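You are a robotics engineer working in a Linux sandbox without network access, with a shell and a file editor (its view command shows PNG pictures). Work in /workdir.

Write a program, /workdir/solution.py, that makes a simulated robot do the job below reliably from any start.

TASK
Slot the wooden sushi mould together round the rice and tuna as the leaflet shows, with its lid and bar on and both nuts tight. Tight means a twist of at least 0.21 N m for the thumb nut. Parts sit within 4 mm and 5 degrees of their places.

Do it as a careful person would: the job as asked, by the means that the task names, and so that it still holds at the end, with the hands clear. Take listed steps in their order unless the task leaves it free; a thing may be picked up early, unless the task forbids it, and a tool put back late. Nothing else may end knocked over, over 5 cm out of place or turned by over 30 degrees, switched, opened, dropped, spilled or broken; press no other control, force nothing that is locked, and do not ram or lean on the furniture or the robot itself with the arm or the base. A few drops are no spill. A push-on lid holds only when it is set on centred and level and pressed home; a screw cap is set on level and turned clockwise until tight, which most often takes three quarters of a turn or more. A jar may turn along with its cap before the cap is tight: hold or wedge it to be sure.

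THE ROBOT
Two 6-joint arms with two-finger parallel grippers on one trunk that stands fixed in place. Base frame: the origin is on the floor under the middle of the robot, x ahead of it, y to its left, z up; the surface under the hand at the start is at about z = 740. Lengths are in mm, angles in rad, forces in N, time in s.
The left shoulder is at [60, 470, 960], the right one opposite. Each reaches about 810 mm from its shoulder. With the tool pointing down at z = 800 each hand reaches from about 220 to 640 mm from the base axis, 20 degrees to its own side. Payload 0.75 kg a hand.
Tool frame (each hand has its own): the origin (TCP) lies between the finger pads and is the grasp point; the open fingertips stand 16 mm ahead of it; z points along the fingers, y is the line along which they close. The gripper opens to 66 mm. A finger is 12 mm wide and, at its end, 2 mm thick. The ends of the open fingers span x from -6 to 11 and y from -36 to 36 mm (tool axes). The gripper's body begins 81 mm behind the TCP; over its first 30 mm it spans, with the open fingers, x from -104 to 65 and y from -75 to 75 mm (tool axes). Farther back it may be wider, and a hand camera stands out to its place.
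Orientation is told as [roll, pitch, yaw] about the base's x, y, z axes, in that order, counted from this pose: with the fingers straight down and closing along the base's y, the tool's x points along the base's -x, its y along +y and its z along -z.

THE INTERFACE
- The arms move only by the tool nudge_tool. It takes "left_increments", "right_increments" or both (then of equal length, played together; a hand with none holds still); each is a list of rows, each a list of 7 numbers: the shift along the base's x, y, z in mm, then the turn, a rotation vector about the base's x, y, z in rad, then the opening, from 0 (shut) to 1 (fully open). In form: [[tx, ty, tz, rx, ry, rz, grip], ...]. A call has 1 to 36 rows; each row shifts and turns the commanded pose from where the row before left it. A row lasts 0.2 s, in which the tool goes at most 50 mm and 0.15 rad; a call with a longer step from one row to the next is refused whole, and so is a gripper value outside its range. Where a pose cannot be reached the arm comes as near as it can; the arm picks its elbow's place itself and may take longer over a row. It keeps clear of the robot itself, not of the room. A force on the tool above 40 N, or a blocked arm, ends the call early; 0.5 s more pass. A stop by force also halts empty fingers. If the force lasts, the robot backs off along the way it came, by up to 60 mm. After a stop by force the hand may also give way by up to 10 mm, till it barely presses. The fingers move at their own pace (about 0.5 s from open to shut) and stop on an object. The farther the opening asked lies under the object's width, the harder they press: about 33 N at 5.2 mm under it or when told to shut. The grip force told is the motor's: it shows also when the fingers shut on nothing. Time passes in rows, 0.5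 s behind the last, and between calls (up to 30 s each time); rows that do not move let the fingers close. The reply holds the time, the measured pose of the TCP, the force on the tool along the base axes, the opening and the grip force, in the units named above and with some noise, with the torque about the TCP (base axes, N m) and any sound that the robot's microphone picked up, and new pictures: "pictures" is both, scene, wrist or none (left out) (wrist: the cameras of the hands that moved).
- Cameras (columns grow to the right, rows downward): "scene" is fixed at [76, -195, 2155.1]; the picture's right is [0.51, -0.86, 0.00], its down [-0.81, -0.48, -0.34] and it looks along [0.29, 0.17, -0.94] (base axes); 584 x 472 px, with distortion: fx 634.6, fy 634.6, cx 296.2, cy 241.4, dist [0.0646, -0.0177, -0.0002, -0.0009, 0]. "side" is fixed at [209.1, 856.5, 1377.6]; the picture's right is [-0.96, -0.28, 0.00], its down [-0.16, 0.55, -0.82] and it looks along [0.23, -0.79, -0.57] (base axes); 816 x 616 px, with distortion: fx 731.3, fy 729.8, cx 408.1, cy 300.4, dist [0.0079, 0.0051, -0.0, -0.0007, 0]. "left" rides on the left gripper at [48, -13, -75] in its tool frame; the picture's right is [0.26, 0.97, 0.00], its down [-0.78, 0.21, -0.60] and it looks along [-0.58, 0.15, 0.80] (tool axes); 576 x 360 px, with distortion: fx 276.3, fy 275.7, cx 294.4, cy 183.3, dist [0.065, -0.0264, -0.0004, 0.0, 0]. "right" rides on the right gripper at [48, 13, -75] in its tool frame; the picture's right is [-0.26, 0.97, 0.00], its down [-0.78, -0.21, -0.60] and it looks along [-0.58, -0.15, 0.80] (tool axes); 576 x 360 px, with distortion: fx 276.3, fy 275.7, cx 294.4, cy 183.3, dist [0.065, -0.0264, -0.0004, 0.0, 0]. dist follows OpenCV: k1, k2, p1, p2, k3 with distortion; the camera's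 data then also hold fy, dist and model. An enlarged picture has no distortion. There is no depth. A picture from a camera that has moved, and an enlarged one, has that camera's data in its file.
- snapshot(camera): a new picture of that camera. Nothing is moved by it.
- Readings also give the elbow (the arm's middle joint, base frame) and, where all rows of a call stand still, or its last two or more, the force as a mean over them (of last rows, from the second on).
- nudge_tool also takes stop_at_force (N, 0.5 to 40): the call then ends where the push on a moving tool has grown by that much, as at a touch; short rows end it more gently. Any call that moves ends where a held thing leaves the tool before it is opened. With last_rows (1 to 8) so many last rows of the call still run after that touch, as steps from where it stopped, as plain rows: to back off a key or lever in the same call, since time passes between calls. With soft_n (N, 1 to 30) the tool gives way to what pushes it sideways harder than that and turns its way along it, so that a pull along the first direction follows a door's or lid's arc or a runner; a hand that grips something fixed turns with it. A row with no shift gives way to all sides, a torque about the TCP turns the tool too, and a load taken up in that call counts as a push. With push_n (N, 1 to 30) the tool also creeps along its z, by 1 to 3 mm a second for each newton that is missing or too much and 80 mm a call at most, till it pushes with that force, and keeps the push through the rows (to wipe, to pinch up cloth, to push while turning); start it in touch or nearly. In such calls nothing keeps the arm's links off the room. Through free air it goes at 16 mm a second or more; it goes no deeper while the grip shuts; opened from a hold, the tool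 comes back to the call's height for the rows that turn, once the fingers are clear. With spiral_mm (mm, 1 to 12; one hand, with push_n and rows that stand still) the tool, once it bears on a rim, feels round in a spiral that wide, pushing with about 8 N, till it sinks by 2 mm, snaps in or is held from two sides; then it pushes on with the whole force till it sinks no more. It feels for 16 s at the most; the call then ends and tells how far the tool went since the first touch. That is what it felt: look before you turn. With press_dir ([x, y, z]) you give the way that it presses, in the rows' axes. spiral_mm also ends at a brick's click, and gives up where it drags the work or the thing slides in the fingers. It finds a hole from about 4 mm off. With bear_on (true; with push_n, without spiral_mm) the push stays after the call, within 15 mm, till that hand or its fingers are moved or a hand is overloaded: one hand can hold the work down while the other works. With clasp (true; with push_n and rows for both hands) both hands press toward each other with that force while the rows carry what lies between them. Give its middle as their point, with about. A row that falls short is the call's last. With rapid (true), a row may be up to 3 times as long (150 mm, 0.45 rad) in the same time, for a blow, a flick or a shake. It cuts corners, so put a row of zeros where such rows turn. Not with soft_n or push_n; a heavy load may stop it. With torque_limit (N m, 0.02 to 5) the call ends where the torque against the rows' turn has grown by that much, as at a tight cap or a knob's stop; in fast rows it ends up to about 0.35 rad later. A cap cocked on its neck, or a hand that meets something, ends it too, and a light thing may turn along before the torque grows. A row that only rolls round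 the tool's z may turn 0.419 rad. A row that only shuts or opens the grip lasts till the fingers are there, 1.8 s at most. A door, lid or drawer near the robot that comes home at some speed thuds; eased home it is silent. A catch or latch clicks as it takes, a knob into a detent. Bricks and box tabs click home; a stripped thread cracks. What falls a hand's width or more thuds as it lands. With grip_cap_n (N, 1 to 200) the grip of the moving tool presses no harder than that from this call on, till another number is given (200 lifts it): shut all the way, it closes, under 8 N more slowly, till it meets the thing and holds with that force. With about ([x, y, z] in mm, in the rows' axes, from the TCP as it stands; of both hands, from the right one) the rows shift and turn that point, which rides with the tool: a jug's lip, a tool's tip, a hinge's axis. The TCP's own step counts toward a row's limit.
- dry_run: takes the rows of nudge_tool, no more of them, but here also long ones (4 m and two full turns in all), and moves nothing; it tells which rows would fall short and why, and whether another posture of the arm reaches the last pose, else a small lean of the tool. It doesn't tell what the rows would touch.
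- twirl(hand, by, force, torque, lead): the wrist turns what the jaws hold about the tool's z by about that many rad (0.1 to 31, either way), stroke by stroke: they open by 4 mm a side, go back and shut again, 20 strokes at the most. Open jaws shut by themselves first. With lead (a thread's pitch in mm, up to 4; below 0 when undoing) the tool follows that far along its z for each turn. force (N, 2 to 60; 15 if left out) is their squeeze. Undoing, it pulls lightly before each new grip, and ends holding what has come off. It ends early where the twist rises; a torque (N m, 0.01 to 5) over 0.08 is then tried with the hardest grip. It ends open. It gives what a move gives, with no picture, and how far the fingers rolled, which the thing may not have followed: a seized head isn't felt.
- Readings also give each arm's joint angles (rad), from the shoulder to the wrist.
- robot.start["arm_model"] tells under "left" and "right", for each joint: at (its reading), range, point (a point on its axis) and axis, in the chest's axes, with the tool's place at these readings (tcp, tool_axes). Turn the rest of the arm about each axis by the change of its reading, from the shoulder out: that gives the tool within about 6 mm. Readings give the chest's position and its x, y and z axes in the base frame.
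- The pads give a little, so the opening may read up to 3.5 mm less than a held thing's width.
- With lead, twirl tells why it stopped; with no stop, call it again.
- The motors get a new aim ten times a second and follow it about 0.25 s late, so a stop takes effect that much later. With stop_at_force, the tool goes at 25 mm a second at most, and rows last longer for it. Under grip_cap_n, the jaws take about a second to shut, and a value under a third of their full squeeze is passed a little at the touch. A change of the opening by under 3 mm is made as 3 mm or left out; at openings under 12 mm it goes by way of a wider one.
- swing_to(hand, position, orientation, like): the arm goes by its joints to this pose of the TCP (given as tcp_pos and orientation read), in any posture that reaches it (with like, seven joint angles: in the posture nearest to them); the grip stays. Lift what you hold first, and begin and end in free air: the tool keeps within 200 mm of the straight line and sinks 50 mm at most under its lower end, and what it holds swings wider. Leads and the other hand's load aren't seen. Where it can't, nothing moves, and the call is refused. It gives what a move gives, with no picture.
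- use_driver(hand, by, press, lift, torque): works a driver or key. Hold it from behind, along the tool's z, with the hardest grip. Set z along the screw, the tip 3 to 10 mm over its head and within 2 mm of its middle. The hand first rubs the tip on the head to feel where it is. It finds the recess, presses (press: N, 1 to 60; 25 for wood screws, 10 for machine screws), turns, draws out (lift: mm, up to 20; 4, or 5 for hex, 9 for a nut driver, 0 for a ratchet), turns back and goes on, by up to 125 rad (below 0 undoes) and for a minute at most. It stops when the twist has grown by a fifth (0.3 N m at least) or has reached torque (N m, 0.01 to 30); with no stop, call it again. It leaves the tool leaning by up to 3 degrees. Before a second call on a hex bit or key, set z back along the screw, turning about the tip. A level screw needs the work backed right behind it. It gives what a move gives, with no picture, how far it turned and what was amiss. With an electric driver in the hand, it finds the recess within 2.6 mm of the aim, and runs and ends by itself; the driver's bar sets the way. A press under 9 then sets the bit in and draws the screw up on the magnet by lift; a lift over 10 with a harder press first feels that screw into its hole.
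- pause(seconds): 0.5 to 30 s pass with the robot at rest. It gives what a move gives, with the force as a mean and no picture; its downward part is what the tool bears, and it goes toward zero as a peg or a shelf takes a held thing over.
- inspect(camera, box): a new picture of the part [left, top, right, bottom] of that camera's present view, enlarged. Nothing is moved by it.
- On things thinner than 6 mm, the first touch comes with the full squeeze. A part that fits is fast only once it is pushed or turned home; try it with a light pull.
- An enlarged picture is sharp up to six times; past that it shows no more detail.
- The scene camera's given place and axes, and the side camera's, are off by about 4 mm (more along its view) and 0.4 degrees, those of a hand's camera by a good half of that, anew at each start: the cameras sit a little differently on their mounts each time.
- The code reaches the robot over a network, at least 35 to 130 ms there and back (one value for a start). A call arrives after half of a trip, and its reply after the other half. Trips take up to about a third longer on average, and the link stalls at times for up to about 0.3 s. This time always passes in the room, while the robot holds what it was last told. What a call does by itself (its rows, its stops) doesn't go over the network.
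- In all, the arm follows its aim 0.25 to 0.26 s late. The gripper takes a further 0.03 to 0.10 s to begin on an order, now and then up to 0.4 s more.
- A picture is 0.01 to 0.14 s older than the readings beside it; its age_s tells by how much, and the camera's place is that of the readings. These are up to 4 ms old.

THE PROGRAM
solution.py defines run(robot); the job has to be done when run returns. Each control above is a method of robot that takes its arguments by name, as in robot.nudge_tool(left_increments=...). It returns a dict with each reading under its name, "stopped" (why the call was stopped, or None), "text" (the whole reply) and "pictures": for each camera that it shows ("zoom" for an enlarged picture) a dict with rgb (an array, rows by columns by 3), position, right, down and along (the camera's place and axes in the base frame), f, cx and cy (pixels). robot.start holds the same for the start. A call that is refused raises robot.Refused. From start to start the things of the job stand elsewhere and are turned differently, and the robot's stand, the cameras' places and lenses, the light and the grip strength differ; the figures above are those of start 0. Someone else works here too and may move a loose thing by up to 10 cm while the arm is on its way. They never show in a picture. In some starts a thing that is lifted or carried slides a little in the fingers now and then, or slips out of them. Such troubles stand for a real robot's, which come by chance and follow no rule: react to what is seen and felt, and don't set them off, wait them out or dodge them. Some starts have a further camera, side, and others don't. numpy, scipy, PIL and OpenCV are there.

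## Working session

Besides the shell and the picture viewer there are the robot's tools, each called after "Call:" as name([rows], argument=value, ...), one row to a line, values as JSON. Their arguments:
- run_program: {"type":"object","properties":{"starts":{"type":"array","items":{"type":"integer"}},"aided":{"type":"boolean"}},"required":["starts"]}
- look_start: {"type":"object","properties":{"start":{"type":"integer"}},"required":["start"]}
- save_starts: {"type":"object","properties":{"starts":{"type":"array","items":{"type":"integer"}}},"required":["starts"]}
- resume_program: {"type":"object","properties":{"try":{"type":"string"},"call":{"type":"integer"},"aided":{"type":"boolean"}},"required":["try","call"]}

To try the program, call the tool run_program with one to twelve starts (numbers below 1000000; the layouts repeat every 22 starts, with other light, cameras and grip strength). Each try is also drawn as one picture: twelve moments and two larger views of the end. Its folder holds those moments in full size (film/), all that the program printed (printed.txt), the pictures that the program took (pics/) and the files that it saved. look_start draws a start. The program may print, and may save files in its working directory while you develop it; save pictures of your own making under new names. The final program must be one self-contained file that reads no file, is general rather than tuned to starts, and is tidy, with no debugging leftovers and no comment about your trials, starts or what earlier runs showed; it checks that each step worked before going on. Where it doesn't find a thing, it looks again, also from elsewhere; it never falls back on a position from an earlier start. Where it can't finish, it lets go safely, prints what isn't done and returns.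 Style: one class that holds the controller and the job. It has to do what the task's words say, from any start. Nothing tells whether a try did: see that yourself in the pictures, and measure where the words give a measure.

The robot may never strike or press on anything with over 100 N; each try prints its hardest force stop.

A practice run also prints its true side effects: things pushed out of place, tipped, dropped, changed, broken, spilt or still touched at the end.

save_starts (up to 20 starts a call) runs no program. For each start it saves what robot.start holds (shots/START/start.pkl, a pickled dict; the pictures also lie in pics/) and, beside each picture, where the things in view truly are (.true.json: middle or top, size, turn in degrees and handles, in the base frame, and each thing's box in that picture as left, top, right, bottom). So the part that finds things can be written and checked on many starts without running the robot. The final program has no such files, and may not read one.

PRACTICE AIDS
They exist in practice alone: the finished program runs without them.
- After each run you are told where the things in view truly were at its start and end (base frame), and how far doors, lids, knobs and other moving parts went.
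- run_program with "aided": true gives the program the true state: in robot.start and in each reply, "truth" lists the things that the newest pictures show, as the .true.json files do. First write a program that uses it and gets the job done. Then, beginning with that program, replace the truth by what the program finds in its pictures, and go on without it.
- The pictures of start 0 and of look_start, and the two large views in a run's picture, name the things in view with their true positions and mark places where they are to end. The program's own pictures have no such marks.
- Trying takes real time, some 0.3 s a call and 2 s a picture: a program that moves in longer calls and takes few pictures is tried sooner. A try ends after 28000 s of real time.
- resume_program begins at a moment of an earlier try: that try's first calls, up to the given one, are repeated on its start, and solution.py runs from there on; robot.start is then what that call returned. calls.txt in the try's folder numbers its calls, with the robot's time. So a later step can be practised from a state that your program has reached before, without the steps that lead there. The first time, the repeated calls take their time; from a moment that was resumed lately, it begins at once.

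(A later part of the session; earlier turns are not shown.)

Call:
run_program(starts=[6,17,9,16,18,19,22,23,26,27,29,30], aided=true)

```text
start 6: the program ran to its end; ended at 459 s after 285 calls; force stops 1, the hardest at 40 N; side effects: none; picture: runs/030_start6/film.png
truly, at the start (base frame, mm): mould base middle [396.0, 139.0, 815.0], turned -154.0 degrees; rice bar middle [336.0, 437.0, 760.0], turned -6.0 degrees; tuna slice middle [659.0, 385.0, 752.0], turned -94.0 degrees; tuna slice middle [390.0, 308.0, 754.0], turned 16.0 degrees; long wall middle [398.0, -173.0, 774.0], turned -89.0 degrees; long wall middle [453.0, -172.0, 774.0], turned -89.0 degrees; end wall middle [512.0, -125.0, 774.0], turned -89.0 degrees; end wall middle [567.0, -124.0, 774.0], turned -89.0 degrees; mould lid middle [511.0, 473.0, 765.0], turned -121.0 degrees; clamp bar middle [631.0, 100.0, 756.0], turned 90.0 degrees; thumb nut middle [583.0, -249.0, 757.0], turned -109.0 degrees; thumb nut middle [658.0, -142.0, 757.0], turned 1.0 degrees; black cutting board middle [507.0, 109.0, 748.0], turned -89.0 degrees
truly, at the end (base frame, mm): mould base middle [278.0, -25.0, 806.0], turned -89.0 degrees; rice bar middle [270.0, -53.0, 780.0], turned -100.0 degrees; tuna slice middle [659.0, 385.0, 752.0], turned -93.0 degrees; tuna slice middle [390.0, 307.0, 754.0], turned 16.0 degrees; long wall middle [398.0, -174.0, 774.0], turned -89.0 degrees; long wall middle [453.0, -172.0, 774.0], turned -89.0 degrees; end wall middle [512.0, -126.0, 774.0], turned -89.0 degrees; end wall middle [567.0, -125.0, 774.0], turned -89.0 degrees; mould lid middle [511.0, 472.0, 765.0], turned -121.0 degrees; clamp bar middle [631.0, 100.0, 756.0], turned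 90.0 degrees; thumb nut middle [583.0, -249.0, 757.0], turned -109.0 degrees; thumb nut middle [658.0, -143.0, 757.0], turned 1.0 degrees
Setback: the rice is not where it was.
Setback: the rice has met something over its place.
Setback: the rice has met something over its place.
Setback: the rice is not where it was.
Setback: the right arm was stopped on its way.
Not done: rice, tuna, tuna, long wall, long wall, end wall, end wall, lid, bar, nut, nut.

start 17: the program ran to its end; ended at 917 s after 710 calls; force stops 0; side effects: none; picture: runs/030_start17/film.png
truly, at the start (base frame, mm): mould base middle [373.0, 47.0, 815.0], turned 6.0 degrees; rice bar middle [413.0, 457.0, 761.0], turned -21.0 degrees; tuna slice middle [542.0, 471.0, 754.0], turned 94.0 degrees; tuna slice middle [493.0, 322.0, 754.0], turned -90.0 degrees; long wall middle [391.0, -183.0, 774.0], turned -90.0 degrees; long wall middle [446.0, -184.0, 774.0], turned -90.0 degrees; end wall middle [506.0, -139.0, 774.0], turned -90.0 degrees; end wall middle [561.0, -139.0, 774.0], turned -90.0 degrees; mould lid middle [665.0, 476.0, 764.0], turned 88.0 degrees; clamp bar middle [567.0, 96.0, 756.0], turned -90.0 degrees; thumb nut middle [634.0, -285.0, 757.0], turned 158.0 degrees; thumb nut middle [656.0, -190.0, 757.0], turned 130.0 degrees; black cutting board middle [507.0, 96.0, 748.0], turned -90.0 degrees
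truly, at the end (base frame, mm): mould base middle [278.0, -30.0, 806.0], turned 91.0 degrees; rice bar middle [277.0, -30.0, 780.0], turned -89.0 degrees; tuna slice middle [279.0, -69.0, 797.0], turned 91.0 degrees; tuna slice middle [277.0, 9.0, 797.0], turned -89.0 degrees; long wall middle [247.0, -31.0, 785.0], turned -90.0 degrees; long wall middle [309.0, -29.0, 792.0], turned -89.0 degrees; end wall middle [506.0, -139.0, 774.0], turned -90.0 degrees; end wall middle [561.0, -139.0, 774.0], turned -90.0 degrees; mould lid middle [665.0, 476.0, 763.0], turned 89.0 degrees; clamp bar middle [567.0, 96.0, 756.0], turned -90.0 degrees; thumb nut middle [634.0, -285.0, 757.0], turned 158.0 degrees; thumb nut middle [656.0, -190.0, 757.0], turned 130.0 degrees
Setback: the rice has slipped from the fingers.
Setback: the tuna has slipped from the fingers.
Setback: the long wall has slipped from the fingers.
Setback: the long wall is not where it was.
Setback: the long wall is not where it was.
Setback: the long wall is not where it was.
Setback: the long wall is not where it was.
Not done: long wall, end wall, end wall, lid, bar, nut, nut.

start 9: the program ran to its end; ended at 2324 s after 1292 calls; force stops 0; side effects: press tuna0 broken; press lid was dropped, not set down; press bar was dropped, not set down; press rice was dropped, not set down; picture: runs/030_start9/film.png
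truly, at the start (base frame, mm): mould base middle [452.0, 70.0, 815.0], turned -90.0 degrees; rice bar middle [366.0, 379.0, 761.0], turned 59.0 degrees; tuna slice middle [490.0, 353.0, 754.0], turned 1.0 degrees; tuna slice middle [345.0, 240.0, 752.0], turned -86.0 degrees; long wall middle [392.0, -210.0, 774.0], turned -90.0 degrees; long wall middle [447.0, -210.0, 774.0], turned -90.0 degrees; end wall middle [507.0, -165.0, 774.0], turned -90.0 degrees; end wall middle [562.0, -165.0, 774.0], turned -90.0 degrees; mould lid middle [556.0, 430.0, 765.0], turned 179.0 degrees; clamp bar middle [616.0, 100.0, 756.0], turned 106.0 degrees; thumb nut middle [501.0, -373.0, 748.0], turned -113.0 degrees; thumb nut middle [668.0, -202.0, 753.0], turned 56.0 degrees; black cutting board middle [507.0, 70.0, 748.0], turned -90.0 degrees
truly, at the end (base frame, mm): mould base middle [278.0, -28.0, 806.0], turned -89.0 degrees; rice bar middle [277.0, -26.0, 780.0], turned 91.0 degrees; tuna slice middle [279.0, -66.0, 797.0], turned 90.0 degrees; tuna slice middle [278.0, 11.0, 797.0], turned -89.0 degrees; long wall middle [247.0, -28.0, 785.0], turned -90.0 degrees; long wall middle [309.0, -27.0, 785.0], turned -90.0 degrees; end wall middle [278.0, -114.0, 785.0], turned 1.0 degrees; end wall middle [278.0, 58.0, 785.0], turned -180.0 degrees; mould lid middle [278.0, -28.0, 819.0], turned 90.0 degrees; clamp bar middle [278.0, -28.0, 843.0], turned 90.0 degrees; thumb nut middle [279.0, -154.0, 858.0], turned -25.0 degrees; thumb nut middle [277.0, 98.0, 858.0], turned -179.0 degrees
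Setback: the rice has slipped from the fingers.
Setback: the rice has slipped from the fingers.
Setback: the tuna has slipped from the fingers.
Setback: the end wall has slipped from the fingers.
Setback: the end wall is not where it was.
Setback: the lid has slipped from the fingers.
Setback: the bar has slipped from the fingers.
Setback: the nut is not where it was.
Setback: the nut has slipped from the fingers.
The mould is together and both nuts are tight.

start 16: the program ran to its end; ended at 1729 s after 963 calls; force stops 0; side effects: none; picture: runs/030_start16/film.png
truly, at the start (base frame, mm): mould base middle [370.0, 75.0, 815.0], turned 20.0 degrees; rice bar middle [350.0, 349.0, 760.0], turned -54.0 degrees; tuna slice middle [535.0, 423.0, 754.0], turned 108.0 degrees; tuna slice middle [492.0, 296.0, 754.0], turned -90.0 degrees; long wall middle [392.0, -210.0, 774.0], turned -90.0 degrees; long wall middle [447.0, -210.0, 774.0], turned -90.0 degrees; end wall middle [507.0, -165.0, 774.0], turned -90.0 degrees; end wall middle [562.0, -165.0, 774.0], turned -90.0 degrees; mould lid middle [631.0, 388.0, 765.0], turned -89.0 degrees; clamp bar middle [573.0, 133.0, 756.0], turned -91.0 degrees; thumb nut middle [607.0, -215.0, 757.0], turned -140.0 degrees; thumb nut middle [593.0, -304.0, 757.0], turned -106.0 degrees; black cutting board middle [507.0, 70.0, 748.0], turned -90.0 degrees
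truly, at the end (base frame, mm): mould base middle [277.0, -27.0, 806.0], turned 89.0 degrees; rice bar middle [277.0, -26.0, 780.0], turned 90.0 degrees; tuna slice middle [277.0, -65.0, 797.0], turned 89.0 degrees; tuna slice middle [278.0, 12.0, 797.0], turned -91.0 degrees; long wall middle [247.0, -26.0, 785.0], turned -91.0 degrees; long wall middle [308.0, -27.0, 785.0], turned -91.0 degrees; end wall middle [278.0, 59.0, 785.0], turned 179.0 degrees; end wall middle [276.0, -113.0, 785.0], turned -1.0 degrees; mould lid middle [277.0, -27.0, 819.0], turned -91.0 degrees; clamp bar middle [277.0, -27.0, 843.0], turned -91.0 degrees; thumb nut middle [275.0, -153.0, 858.0], turned -46.0 degrees; thumb nut middle [279.0, 99.0, 858.0], turned -21.0 degrees
Setback: the tuna has slipped from the fingers.
Setback: the end wall has slipped from the fingers.
Setback: the lid has slipped from the fingers.
Setback: the bar has slipped from the fingers.
Setback: the nut has slipped from the fingers.
Setback: the nut has slipped from the fingers.
The mould is together and both nuts are tight.

start 18: the program ran to its end; ended at 793 s after 568 calls; force stops 0; side effects: none; picture: runs/030_start18/film.png
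truly, at the start (base frame, mm): mould base middle [444.0, 56.0, 815.0], turned -92.0 degrees; rice bar middle [367.0, 369.0, 761.0], turned -141.0 degrees; tuna slice middle [519.0, 462.0, 753.0], turned -103.0 degrees; tuna slice middle [491.0, 280.0, 754.0], turned -92.0 degrees; long wall middle [375.0, -222.0, 774.0], turned -92.0 degrees; long wall middle [430.0, -224.0, 774.0], turned -92.0 degrees; end wall middle [491.0, -181.0, 774.0], turned -92.0 degrees; end wall middle [546.0, -183.0, 774.0], turned -92.0 degrees; mould lid middle [583.0, 331.0, 765.0], turned -92.0 degrees; clamp bar middle [587.0, 91.0, 756.0], turned -100.0 degrees; thumb nut middle [627.0, -212.0, 757.0], turned 4.0 degrees; thumb nut middle [600.0, -295.0, 757.0], turned 18.0 degrees; black cutting board middle [499.0, 54.0, 748.0], turned -92.0 degrees
truly, at the end (base frame, mm): mould base middle [273.0, -5.0, 806.0], turned -89.0 degrees; rice bar middle [273.0, -5.0, 780.0], turned -90.0 degrees; tuna slice middle [273.0, -42.0, 797.0], turned 90.0 degrees; tuna slice middle [273.0, 35.0, 797.0], turned -90.0 degrees; long wall middle [187.0, -5.0, 756.0], turned -89.0 degrees; long wall middle [242.0, -5.0, 786.0], turned -89.0 degrees; end wall middle [491.0, -181.0, 774.0], turned -92.0 degrees; end wall middle [546.0, -183.0, 774.0], turned -92.0 degrees; mould lid middle [583.0, 331.0, 765.0], turned -92.0 degrees; clamp bar middle [587.0, 91.0, 756.0], turned -100.0 degrees; thumb nut middle [626.0, -213.0, 757.0], turned 4.0 degrees; thumb nut middle [600.0, -295.0, 757.0], turned 18.0 degrees
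Setback: the tuna has slipped from the fingers.
Setback: the tuna has slipped from the fingers.
Setback: the long wall has slipped from the fingers.
Setback: the long wall is not where it was.
Setback: the long wall is not to be found.
Setback: the long wall is not where it was.
Setback: the long wall is not where it was.
Setback: the long wall is not where it was.
Not done: long wall, end wall, end wall, lid, bar, nut, nut.

start 19: the program ran to its end; ended at 478 s after 289 calls; force stops 0; side effects: none; picture: runs/030_start19/film.png
truly, at the start (base frame, mm): mould base middle [452.0, 70.0, 815.0], turned -90.0 degrees; rice bar middle [342.0, 352.0, 760.0], turned -11.0 degrees; tuna slice middle [670.0, 344.0, 752.0], turned -51.0 degrees; tuna slice middle [408.0, 265.0, 754.0], turned -162.0 degrees; long wall middle [392.0, -210.0, 774.0], turned -90.0 degrees; long wall middle [447.0, -210.0, 774.0], turned -90.0 degrees; end wall middle [507.0, -165.0, 774.0], turned -90.0 degrees; end wall middle [562.0, -165.0, 774.0], turned -90.0 degrees; mould lid middle [534.0, 447.0, 765.0], turned 27.0 degrees; clamp bar middle [605.0, 43.0, 756.0], turned 112.0 degrees; thumb nut middle [641.0, -299.0, 757.0], turned -74.0 degrees; thumb nut middle [639.0, -166.0, 757.0], turned 84.0 degrees; black cutting board middle [507.0, 70.0, 748.0], turned -90.0 degrees
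truly, at the end (base frame, mm): mould base middle [280.0, -14.0, 806.0], turned -89.0 degrees; rice bar middle [280.0, -11.0, 780.0], turned 92.0 degrees; tuna slice middle [624.0, 141.0, 765.0], turned -74.0 degrees; tuna slice middle [280.0, 24.0, 798.0], turned -89.0 degrees; long wall middle [392.0, -210.0, 774.0], turned -90.0 degrees; long wall middle [447.0, -210.0, 774.0], turned -90.0 degrees; end wall middle [507.0, -165.0, 774.0], turned -90.0 degrees; end wall middle [562.0, -165.0, 774.0], turned -90.0 degrees; mould lid middle [534.0, 447.0, 765.0], turned 27.0 degrees; clamp bar middle [633.0, 34.0, 756.0], turned 106.0 degrees; thumb nut middle [641.0, -299.0, 757.0], turned -74.0 degrees; thumb nut middle [639.0, -166.0, 757.0], turned 84.0 degrees
Setback: the tuna has slipped from the fingers.
Setback: the tuna is not where it was.
Setback: no hand can take the tuna.
Setback: no hand can take the tuna.
Setback: no hand can take the tuna.
Not done: tuna, long wall, long wall, end wall, end wall, lid, bar, nut, nut.

start 22: the program ran to its end; ended at 655 s after 521 calls; force stops 0; side effects: none; picture: runs/030_start22/film.png
truly, at the start (base frame, mm): mould base middle [374.0, 71.0, 815.0], turned 156.0 degrees; rice bar middle [353.0, 347.0, 760.0], turned 48.0 degrees; tuna slice middle [500.0, 376.0, 754.0], turned -93.0 degrees; tuna slice middle [494.0, 268.0, 754.0], turned -93.0 degrees; long wall middle [369.0, -232.0, 774.0], turned -93.0 degrees; long wall middle [424.0, -235.0, 774.0], turned -93.0 degrees; end wall middle [486.0, -193.0, 774.0], turned -93.0 degrees; end wall middle [541.0, -196.0, 774.0], turned -93.0 degrees; mould lid middle [634.0, 404.0, 765.0], turned -41.0 degrees; clamp bar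 middle [558.0, 39.0, 756.0], turned -93.0 degrees; thumb nut middle [604.0, -266.0, 757.0], turned -157.0 degrees; thumb nut middle [588.0, -348.0, 757.0], turned -64.0 degrees; black cutting board middle [498.0, 42.0, 748.0], turned -93.0 degrees
truly, at the end (base frame, mm): mould base middle [268.0, -5.0, 806.0], turned 88.0 degrees; rice bar middle [269.0, -4.0, 780.0], turned 88.0 degrees; tuna slice middle [267.0, -43.0, 797.0], turned -92.0 degrees; tuna slice middle [269.0, 34.0, 797.0], turned -91.0 degrees; long wall middle [297.0, -71.0, 806.0], turned -92.0 degrees; long wall middle [237.0, -4.0, 786.0], turned -92.0 degrees; end wall middle [486.0, -193.0, 774.0], turned -93.0 degrees; end wall middle [541.0, -196.0, 774.0], turned -93.0 degrees; mould lid middle [634.0, 403.0, 765.0], turned -41.0 degrees; clamp bar middle [558.0, 39.0, 756.0], turned -93.0 degrees; thumb nut middle [604.0, -266.0, 757.0], turned -157.0 degrees; thumb nut middle [588.0, -348.0, 757.0], turned -64.0 degrees
Setback: the long wall has slipped from the fingers.
Setback: the long wall is not where it was.
Setback: the long wall is not where it was.
Setback: the long wall is not where it was.
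Setback: the long wall is not where it was.
Setback: the long wall is not where it was.
Not done: long wall, end wall, end wall, lid, bar, nut, nut.

start 23: the program ran to its end; ended at 871 s after 543 calls; force stops 0; side effects: none; picture: runs/030_start23/film.png
truly, at the start (base frame, mm): mould base middle [364.0, 71.0, 815.0], turned 163.0 degrees; rice bar middle [375.0, 299.0, 761.0], turned -108.0 degrees; tuna slice middle [492.0, 354.0, 754.0], turned -90.0 degrees; tuna slice middle [492.0, 246.0, 754.0], turned -90.0 degrees; long wall middle [392.0, -260.0, 774.0], turned -90.0 degrees; long wall middle [447.0, -260.0, 774.0], turned -90.0 degrees; end wall middle [507.0, -215.0, 774.0], turned -90.0 degrees; end wall middle [562.0, -215.0, 774.0], turned -90.0 degrees; mould lid middle [609.0, 384.0, 765.0], turned -5.0 degrees; clamp bar middle [580.0, 92.0, 756.0], turned 91.0 degrees; thumb nut middle [517.0, -361.0, 757.0], turned 88.0 degrees; thumb nut middle [605.0, -390.0, 753.0], turned 39.0 degrees; black cutting board middle [507.0, 20.0, 748.0], turned -90.0 degrees
truly, at the end (base frame, mm): mould base middle [272.0, -21.0, 806.0], turned 91.0 degrees; rice bar middle [272.0, -21.0, 780.0], turned 91.0 degrees; tuna slice middle [271.0, 17.0, 797.0], turned -89.0 degrees; tuna slice middle [272.0, -59.0, 797.0], turned -89.0 degrees; long wall middle [241.0, -21.0, 785.0], turned -89.0 degrees; long wall middle [468.0, -215.0, 761.0], turned -90.0 degrees; end wall middle [511.0, -216.0, 774.0], turned -90.0 degrees; end wall middle [562.0, -215.0, 774.0], turned -90.0 degrees; mould lid middle [609.0, 384.0, 765.0], turned -5.0 degrees; clamp bar middle [580.0, 92.0, 756.0], turned 91.0 degrees; thumb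 nut middle [517.0, -361.0, 757.0], turned 88.0 degrees; thumb nut middle [605.0, -390.0, 753.0], turned 40.0 degrees
Setback: the rice has slipped from the fingers.
Setback: the rice is not where it was.
Setback: the tuna has slipped from the fingers.
Setback: the long wall has slipped from the fingers.
Setback: the long wall is not where it was.
Setback: the long wall is not where it was.
Setback: the long wall is not where it was.
Setback: the long wall is not where it was.
Not done: long wall, end wall, end wall, lid, bar, nut, nut.

start 26: the program ran to its end; ended at 1607 s after 1066 calls; force stops 0; side effects: none; picture: runs/030_start26/film.png
truly, at the start (base frame, mm): mould base middle [350.0, 119.0, 815.0], turned -137.0 degrees; rice bar middle [368.0, 423.0, 761.0], turned 48.0 degrees; tuna slice middle [494.0, 447.0, 754.0], turned -92.0 degrees; tuna slice middle [543.0, 345.0, 754.0], turned -131.0 degrees; long wall middle [371.0, -163.0, 774.0], turned -92.0 degrees; long wall middle [426.0, -165.0, 774.0], turned -92.0 degrees; end wall middle [487.0, -122.0, 774.0], turned -92.0 degrees; end wall middle [542.0, -124.0, 774.0], turned -92.0 degrees; mould lid middle [626.0, 440.0, 765.0], turned -14.0 degrees; clamp bar middle [620.0, -73.0, 756.0], turned -84.0 degrees; thumb nut middle [613.0, -289.0, 757.0], turned -6.0 degrees; thumb nut middle [501.0, -216.0, 757.0], turned -129.0 degrees; black cutting board middle [496.0, 113.0, 748.0], turned -92.0 degrees
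truly, at the end (base frame, mm): mould base middle [264.0, -17.0, 806.0], turned -91.0 degrees; rice bar middle [265.0, -18.0, 780.0], turned -92.0 degrees; tuna slice middle [264.0, -54.0, 797.0], turned -92.0 degrees; tuna slice middle [266.0, 22.0, 797.0], turned 88.0 degrees; long wall middle [233.0, -16.0, 786.0], turned -91.0 degrees; long wall middle [295.0, -18.0, 785.0], turned -92.0 degrees; end wall middle [262.0, -103.0, 786.0], turned -1.0 degrees; end wall middle [266.0, 69.0, 785.0], turned 178.0 degrees; mould lid middle [264.0, -18.0, 819.0], turned -91.0 degrees; clamp bar middle [500.0, -222.0, 772.0], turned -42.0 degrees; thumb nut middle [613.0, -289.0, 757.0], turned -6.0 degrees; thumb nut middle [501.0, -216.0, 757.0], turned -129.0 degrees
Setback: the rice has slipped from the fingers.
Setback: the tuna has slipped from the fingers.
Setback: the bar has slipped from the fingers.
Setback: the bar is not where it was.
Setback: the bar is not where it was.
Setback: the bar is not where it was.
Setback: the bar is not where it was.
Not done: bar, nut, nut.

start 27: the program ran to its end; ended at 464 s after 299 calls; force stops 4, the hardest at 51 N; side effects: press rice broken; picture: runs/030_start27/film.png
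truly, at the start (base frame, mm): mould base middle [398.0, 27.0, 815.0], turned -93.0 degrees; rice bar middle [348.0, 354.0, 761.0], turned 137.0 degrees; tuna slice middle [488.0, 412.0, 754.0], turned -24.0 degrees; tuna slice middle [486.0, 235.0, 754.0], turned 29.0 degrees; long wall middle [372.0, -257.0, 774.0], turned -91.0 degrees; long wall middle [427.0, -258.0, 774.0], turned -91.0 degrees; end wall middle [488.0, -214.0, 774.0], turned -91.0 degrees; end wall middle [543.0, -215.0, 774.0], turned -91.0 degrees; mould lid middle [642.0, 298.0, 765.0], turned -21.0 degrees; clamp bar middle [552.0, 20.0, 756.0], turned -91.0 degrees; thumb nut middle [588.0, -249.0, 757.0], turned 87.0 degrees; thumb nut middle [511.0, -318.0, 757.0], turned 163.0 degrees; black cutting board middle [492.0, 21.0, 748.0], turned -91.0 degrees
truly, at the end (base frame, mm): mould base middle [262.0, -23.0, 806.0], turned -92.0 degrees; rice bar middle [268.0, -43.0, 778.0], turned 88.0 degrees; tuna slice middle [270.0, 201.0, 745.0], turned -115.0 degrees; tuna slice middle [287.0, 5.0, 792.0], turned 83.0 degrees; long wall middle [372.0, -257.0, 774.0], turned -91.0 degrees; long wall middle [427.0, -258.0, 774.0], turned -91.0 degrees; end wall middle [488.0, -214.0, 774.0], turned -91.0 degrees; end wall middle [543.0, -215.0, 774.0], turned -91.0 degrees; mould lid middle [642.0, 298.0, 765.0], turned -21.0 degrees; clamp bar middle [552.0, 20.0, 756.0], turned -91.0 degrees; thumb nut middle [588.0, -249.0, 757.0], turned 87.0 degrees; thumb nut middle [511.0, -318.0, 757.0], turned 163.0 degrees
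Setback: the tuna has slipped from the fingers.
Setback: the tuna has met something over its place.
Setback: the tuna has met something over its place.
Setback: the tuna has met something over its place.
Setback: the tuna has met something over its place.
Not done: tuna, tuna, long wall, long wall, end wall, end wall, lid, bar, nut, nut.

start 29: the program ran to its end; ended at 1904 s after 1231 calls; force stops 0; side effects: none; picture: runs/030_start29/film.png
truly, at the start (base frame, mm): mould base middle [452.0, 20.0, 815.0], turned -90.0 degrees; rice bar middle [362.0, 347.0, 761.0], turned -50.0 degrees; tuna slice middle [499.0, 392.0, 754.0], turned 162.0 degrees; tuna slice middle [460.0, 220.0, 754.0], turned 1.0 degrees; long wall middle [392.0, -260.0, 774.0], turned -90.0 degrees; long wall middle [447.0, -260.0, 774.0], turned -90.0 degrees; end wall middle [507.0, -215.0, 774.0], turned -90.0 degrees; end wall middle [562.0, -215.0, 774.0], turned -90.0 degrees; mould lid middle [608.0, 273.0, 765.0], turned -112.0 degrees; clamp bar middle [567.0, 20.0, 756.0], turned -90.0 degrees; thumb nut middle [578.0, -313.0, 757.0], turned -77.0 degrees; thumb nut middle [585.0, -423.0, 748.0], turned 110.0 degrees; black cutting board middle [507.0, 20.0, 748.0], turned -90.0 degrees
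truly, at the end (base frame, mm): mould base middle [273.0, -26.0, 806.0], turned -91.0 degrees; rice bar middle [274.0, -24.0, 780.0], turned 89.0 degrees; tuna slice middle [274.0, -64.0, 797.0], turned -91.0 degrees; tuna slice middle [276.0, 14.0, 797.0], turned 89.0 degrees; long wall middle [304.0, -26.0, 785.0], turned -91.0 degrees; long wall middle [242.0, -25.0, 785.0], turned -91.0 degrees; end wall middle [272.0, -112.0, 785.0], turned -1.0 degrees; end wall middle [275.0, 60.0, 785.0], turned 179.0 degrees; mould lid middle [273.0, -25.0, 819.0], turned 89.0 degrees; clamp bar middle [273.0, -26.0, 843.0], turned -91.0 degrees; thumb nut middle [511.0, -187.0, 761.0], turned 118.0 degrees; thumb nut middle [270.0, -152.0, 858.0], turned -166.0 degrees
Setback: the rice has slipped from the fingers.
Setback: the tuna has slipped from the fingers.
Setback: the long wall has slipped from the fingers.
Setback: the bar has slipped from the fingers.
Setback: the nut has slipped from the fingers.
Setback: the nut is not to be found.
Setback: the nut is not to be found.
Setback: the nut is not to be found.
Setback: the nut is not to be found.
Setback: the nut is not to be found.
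Not done: nut.

start 30: the program ran to its end; ended at 1816 s after 1022 calls; force stops 0; side effects: none; picture: runs/030_start30/film.png
truly, at the start (base frame, mm): mould base middle [419.0, 37.0, 815.0], turned 105.0 degrees; rice bar middle [431.0, 462.0, 752.0], turned 169.0 degrees; tuna slice middle [570.0, 251.0, 754.0], turned 8.0 degrees; tuna slice middle [473.0, 293.0, 754.0], turned 86.0 degrees; long wall middle [392.0, -260.0, 774.0], turned -90.0 degrees; long wall middle [447.0, -260.0, 774.0], turned -90.0 degrees; end wall middle [507.0, -215.0, 774.0], turned -90.0 degrees; end wall middle [562.0, -215.0, 774.0], turned -90.0 degrees; mould lid middle [579.0, 374.0, 765.0], turned 89.0 degrees; clamp bar middle [567.0, 20.0, 756.0], turned -90.0 degrees; thumb nut middle [627.0, -291.0, 757.0], turned -18.0 degrees; thumb nut middle [519.0, -418.0, 748.0], turned -67.0 degrees; black cutting board middle [507.0, 20.0, 748.0], turned -90.0 degrees
truly, at the end (base frame, mm): mould base middle [276.0, -25.0, 806.0], turned 90.0 degrees; rice bar middle [276.0, -26.0, 780.0], turned 90.0 degrees; tuna slice middle [276.0, 14.0, 797.0], turned 90.0 degrees; tuna slice middle [277.0, -63.0, 797.0], turned 90.0 degrees; long wall middle [246.0, -25.0, 785.0], turned -90.0 degrees; long wall middle [307.0, -25.0, 785.0], turned 90.0 degrees; end wall middle [276.0, 61.0, 785.0], turned -180.0 degrees; end wall middle [277.0, -111.0, 785.0], turned 0.0 degrees; mould lid middle [276.0, -25.0, 819.0], turned 90.0 degrees; clamp bar middle [276.0, -25.0, 843.0], turned -90.0 degrees; thumb nut middle [277.0, -151.0, 858.0], turned 68.0 degrees; thumb nut middle [349.0, 185.0, 754.0], turned -74.0 degrees
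Setback: the tuna has slipped from the fingers.
Setback: the long wall has slipped from the fingers.
Setback: the end wall has slipped from the fingers.
Setback: the bar has slipped from the fingers.
Setback: the nut has slipped from the fingers.
Setback: the nut has slipped from the fingers.
Setback: the nut is not where it was.
Setback: the nut is not where it was.
Setback: the nut is not where it was.
Setback: the nut is not where it was.
Not done: nut.
```

```bash
cd /workdir; for s in 17 18 22 23 26 30; do echo "== $s"; n=$(grep -n "DROP" runs/030_start$s/log.txt | tail -1 | cut -d: -f1); sed -n "$n,\$p" runs/030_start$s/log.txt | awk '/SETBACK/{c++} c<2' | grep -v "ERR\|travel\|MARK" | sed -E 's/  +/ /g' | cut -c1-150 | awk '/trial/{t++; if(t>3) next} !/trial/{t=0} {print}' | tail -22; done
```

```text
== 17
[602] pic 180 right lon54/212 | lon57/230 | lon50/247 |
[602] LOST long wall
[602] candidates long wall [(0.16, [582.0, -18.0], 0), (0.14, [262.0, -288.0], 0), (0.12, [244.0, -280.0], 0), (0.09, [223.0, -356.0], 1)]
[602] pic 182 left boa84/178 bas48/228 bar72/93 lon78/33 end64/61 end48/16 tun36/35 nut47/15 | boa85/178 bas48/228 bar70/93 lon76/33 end64/61 end49/16
[602] trial 0.15 0.67 [322.7 -30.4 811.5] [0.38, 0.13, -0.92]
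[602] pic 183 left
[602] trial 0.15589197 0.5 [566.3 -17.5 763.7] [0.62, -0.02, 0.78]
[602] trial 0.15589197 0.49 [586. -17.9 748.1] [-0.0, -0.0, 1.0]
[602] trial 0.15589197 0.56 [562.3 -21.6 789.6] [0.62, 0.14, 0.77]
[602] pic 184 left
[602] trial 0.14461963 0.75 [ 262.1 -287.9 737.7] [-0.0, -0.0, 1.0]
[602] trial 0.14461963 0.84 [ 262. -281.6 748.2] [-0.0, -0.1, 1.0]
[602] pic 185 left
[602] trial 0.15 0.67 [318.7 -28.1 766.5] [0.54, 0.03, 0.84]
[602] trial 0.15 0.68 [336.2 -27.2 758.7] [-0.0, -0.0, 1.0]
[602] trial 0.15 0.55 [307.8 -28.6 772.1] [0.98, 0.05, -0.21]
[602] pic 186 left
[602] trial 0.15 0.65 [308.7 -28.1 804.7] [0.78, 0.03, -0.63]
[602] pic 187 left
[602] trial 0.15 0.54 [356.6 -25.9 761.7] [-0.98, -0.05, 0.21]
[602] trial 0.15 0.61 [361.1 -25.9 764.8] [-1.0, -0.05, -0.0]
[602] trial 0.15 0.64 [347.6 -26.5 773.4] [-0.78, -0.03, 0.63]
== 18
[564] align 2 [0.1 0.4 0.8] [0.1 0.8 0.8]
[566] lower 9 [-0.5 -1.8 0. ] [0.6 1.9 0.3] [-1.1, -0.9, 2.0]
[567] lower 6 [ 0.2 -1.7 0.3] [0.2 2.2 0.4] [1.7, 1.1, 2.9]
[567] hold [np.True_, np.True_] 10.9 [ -2.9 0.1 -54.4 -0.1 0.1 -0.1]
[567] down [ 0.5 -1.5 6. ] [0.6 2.2 6.3] bottom 5.79
[567] excess -0.21
[567] excess -0.21
[567] excess -0.21
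[572] RELEASED long wall True [-0.5 -0.9 3.8 -1.3 -0.9 0.2]
[582] press 5 [ 0.6 2.4 -3.7] [-3.2, -9.8, 10.3]
[586] press [ 0.5 4.8 -3.5] [5.0, 12.5, 0.7]
[592] PRESSED long wall True [-0.4 0.2 1.3 -0.1 0.5 0.4]
[592] FINISH long wall True [0.5 1. 2.3]
[596] LOST long wall
[596] candidates long wall [(0.3, [196.0, -16.0], 0), (0.14, [526.0, 644.0], 0), (0.12, [196.0, -140.0], 0), (0.06, [179.0, 8.0], 1)]
[596] pic 184 right boa74/149 bas57/420 lid71/49 lon67/123 end77/38 tun69/21 tun76/30 |
[596] trial 0.15 1.0 [202.7 -11.2 749.4] [0.04, -0.08, 1.0]
[596] trial 0.29730538 1.0 [196.1 -16. 739. ] [-0.01, -0.0, 1.0]
[596] trial 0.29730538 1.0 [204.8 -16.1 740.7] [-0.19, -0.0, 0.98]
[596] pic 185 right lon39/207 | lon38/203 | lon47/139 | lon42/201 | lon36/214 | lon45/230 | lon41/230 | lon44/229 |
[596] trial 0.15 1.0 [225. -13.1 772.6] [-0.86, -0.01, -0.51]
[596] trial 0.15 1.0 [227.3 -13.3 779.6] [-0.8, -0.0, -0.61]
== 22
[463] excess -0.39
[463] excess -0.39
[469] RELEASED long wall True [ 0.3 -0.1 1.4 0. -0.4 0.2]
[469] FINISH long wall True [0.4 0.4 2.2]
[474] LOST long wall
[474] candidates long wall [(0.27, [610.0, 642.0], 0), (0.25, [314.0, -52.0], 0), (0.18, [728.0, 644.0], 0), (0.11, [197.0, -272.0], 1)]
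[474] pic 151 right boa70/205 bas48/167 bar67/70 lid61/42 lon53/32 end62/24 end58/47 tun68/22 |
[474] trial 0.15 1.0 [ 245. -210.6 821.2] [0.56, -0.59, 0.58]
[474] pic 152 right lon10/221 |
[474] trial 0.27049705 1.0 [610. 642. 739.3] [-0.0, 0.0, 1.0]
[474] pic 153 right lon20/259 |
[474] trial 0.25000528 0.85 [300.5 -52.1 767.6] [0.54, 0.0, 0.84]
[474] trial 0.25000528 0.86 [303.1 -55.4 767.2] [0.43, -0.02, 0.9]
[474] trial 0.25000528 0.88 [318. -52.2 759.7] [0.0, 0.0, 1.0]
[474] pic 154 right lon29/218 | lon34/206 | lon39/229 |
[474] trial 0.17938317 1.0 [728. 644. 739.4] [-0.0, 0.0, 1.0]
[474] pic 155 right lon13/255 |
[474] trial 0.15 0.96 [ 247.9 -217. 758.9] [0.44, -0.34, 0.83]
[474] trial 0.15 0.99 [ 263.1 -223. 751.4] [-0.01, -0.11, 0.99]
[474] trial 0.15 0.96 [ 254.6 -221.4 755.6] [0.01, -0.16, 0.99]
[474] pic 156 right lon11/236 | lon20/216 | lon16/218 | lon16/228 | lon15/234 |
[474] trial 0.15 0.93 [ 281.1 -236.8 759.4] [-0.89, 0.45, 0.09]
== 23
[646] trial 0.40497047 0.98 [ 497. -214. 753.6] [-1.0, -0.0, -0.0]
[646] pic 200 right lon52/300 |
[646] trial 0.40497047 0.94 [ 495.5 -214. 799.9] [-0.78, -0.0, -0.62]
[646] pic 201 right lon30/220 |
[646] trial 0.15 0.98 [ 471.9 -216.5 747.5] [-0.0, 0.0, 1.0]
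[646] trial 0.15 0.98 [ 446.8 -216.7 753.5] [1.0, 0.01, 0.0]
[646] trial 0.15 0.94 [ 456.3 -216.7 768.6] [0.78, 0.01, 0.62]
[646] pic 202 right lon21/272 | lon74/271 | lon31/213 | lon55/279 |
[646] trial 0.15 0.94 [ 495.3 -216.3 799.8] [-0.78, -0.01, -0.62]
[646] FOUND long wall right [ 472.8 -216.1 758.4] support 0.74 up [0.97, 0.02, -0.25]
[646] SHOVE long wall right [ 483.5 -338.8 766.3] [ 0. 0. -1.] [-3.1 34.9 0. ]
[662] pic 203 right lon37/209 |
[670] LOST long wall
[670] candidates long wall []
[670] pic 206 right boa65/118 nut70/107 |
[670] trial 0.15 0.03 [ 447.2 -216.1 766. ] [0.97, 0.0, -0.25]
[670] pic 207 right
[670] trial 0.15 0.0 [ 471.4 -216. 747.5] [-0.0, 0.0, 1.0]
[670] trial 0.15 0.06 [ 446.3 -216.1 753.5] [1.0, 0.0, 0.0]
[670] trial 0.15 0.0 [ 455.8 -216. 768.6] [0.78, 0.0, 0.62]
[670] pic 208 right
[670] trial 0.15 0.0 [ 494.8 -215.9 799.9] [-0.78, -0.0, -0.62]
== 26
[1208] pic 338 right nut16/96 | nut18/90 | nut21/103 | nut16/91 | nut17/86 | nut20/95 | nut14/61 | nut39/94 | nut14/87 | nut20/93 | nut11/62 | nut43/9
[1208] LOST bar
[1208] candidates bar [(0.23, [590.0, -300.0], 0), (0.23, [579.0, -299.0], 1), (0.15, [606.0, -350.0], 0), (0.14, [600.0, -348.0], 1)]
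[1208] pic 340 right boa67/77 nut45/60 | boa64/77 |
[1208] trial 0.15 0.51 [ 509.4 -222.3 766.8] [0.55, 0.6, 0.58]
[1208] pic 341 right
[1208] trial 0.23454812 0.87 [ 592.6 -296.8 757.9] [-0.38, -0.45, 0.8]
[1208] trial 0.23454812 0.83 [ 589.9 -303.5 747.9] [-0.01, -0.07, 1.0]
[1208] trial 0.22673059 0.82 [ 580.9 -297.3 763.7] [0.44, 0.47, 0.77]
[1208] pic 342 right bar27/205 |
[1208] trial 0.15182282 0.88 [ 606. -349.7 746.5] [-0.01, -0.05, 1.0]
[1208] trial 0.15182282 0.9 [ 613. -348.2 754.8] [-0.44, -0.28, 0.85]
[1208] trial 0.14034219 0.94 [ 600.1 -347.8 759.3] [0.84, 0.54, 0.03]
[1208] pic 343 right bar18/187 | bar14/204 | bar31/199 |
[1208] trial 0.15 0.46 [ 513.3 -218.1 748.7] [-0.0, 0.0, 1.0]
[1208] trial 0.15 0.48 [ 514.4 -213.4 751.1] [-0.14, -0.11, 0.98]
[1208] trial 0.15 0.51 [ 519.9 -216.1 756.6] [-0.39, -0.31, 0.87]
[1208] candidates nut []
[1208] pic 344 right
[1208] trial 0.15 0.79 [ 502.2 -219.2 748.2] [-0.01, 0.01, 1.0]
[1208] trial 0.15 0.78 [ 502.2 -219.1 748.6] [-0.0, 0.0, 1.0]
[1208] trial 0.15 0.8 [ 502.1 -219.1 764.6] [0.0, -0.0, -1.0]
== 30
[1631] pic 368 scene nut16/101 | nut21/123 | nut17/113 | nut24/123 | nut24/112 | nut21/97 |
[1631] trial 0.15 1.0 [279.6 93.3 880.9] [-0.58, 0.58, -0.58]
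[1631] trial 0.15 1.0 [270.4 110.6 880.9] [0.57, -0.58, -0.58]
[1631] trial 0.15 1.0 [283.6 106.5 880.9] [-0.58, -0.57, -0.58]
[1631] FOUND nut scene [348.6 187. 753.2] support 0.71 up [0.47, 0.0, -0.88]
[1631] pic 369 scene nut18/115 | nut15/115 | nut16/121 | nut16/111 | nut52/90 | nut30/115 | nut21/123 | nut38/92 | nut15/116 | nut21/121 |
[1645] LOST nut
[1645] candidates nut [(0.06, [342.0, 196.0], 0), (0.06, [342.0, 196.0], 2), (0.05, [334.0, 196.0], 1), (0.05, [338.0, 212.0], 3)]
[1645] pic 370 left boa64/231 bas59/132 |
[1645] trial 0.15 1.0 [344.8 187. 760.2] [0.47, 0.0, -0.88]
[1645] trial 0.15 1.0 [351.6 187. 744.9] [-0.38, -0.01, 0.92]
[1645] trial 0.15 1.0 [357. 187.1 748.9] [-0.56, -0.01, 0.83]
[1645] FOUND nut left [350.8 187.1 752.6] support 0.61 up [-0.44, -0.14, 0.89]
[1645] PLAN nut left cost 6.6 DETOUR [ 4.7 4.7 18.1] pitch 0.3 roll 0 lie 0
[1652] pic 371 left nut49/107 | nut61/109 | nut59/108 | nut31/111 | nut49/105 | nut49/108 | nut37/119 | nut38/97 | nut34/100 | nut29/99 | nut21/97 | n
[1658] LOST nut
[1658] candidates nut []
[1658] pic 374 left boa52/148 |
[1658] trial 0.15 1.0 [353.9 187.9 745.3] [-0.43, -0.13, 0.9]
[1658] trial 0.15 1.0 [353.8 187. 745.4] [-0.41, -0.02, 0.91]
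[1658] trial 0.15 1.0 [354.5 186.9 748.4] [-0.0, 0.0, 1.0]
[1658] FOUND nut left [349.4 186.2 753.8] support 0.54 up [0.45, -0.01, -0.89]
```

```bash
cd /workdir; ls; wc -l dev/src/*.py; cat solution.py; ls runs | tail -30
```

```text
dev
pics
runs
shots
solution.py
start0
   229 dev/src/a_geometry.py
   140 dev/src/b_vision.py
   200 dev/src/c_models.py
   255 dev/src/d_estimate.py
   109 dev/src/d_search.py
   204 dev/src/e_motion.py
   538 dev/src/f_handle.py
   254 dev/src/g_job.py
  1929 total
import sys; sys.path.insert(0,'/workdir/dev')
from exp6 import run
028_start4
028_start5
028_start6
028_start7
028_start8
028_start9
029_start0
029_start11
029_start12
029_start13
029_start14
029_start15
029_start17
029_start2
029_start20
029_start3
029_start6
029_start9
030_start16
030_start17
030_start18
030_start19
030_start22
030_start23
030_start26
030_start27
030_start29
030_start30
030_start6
030_start9
```

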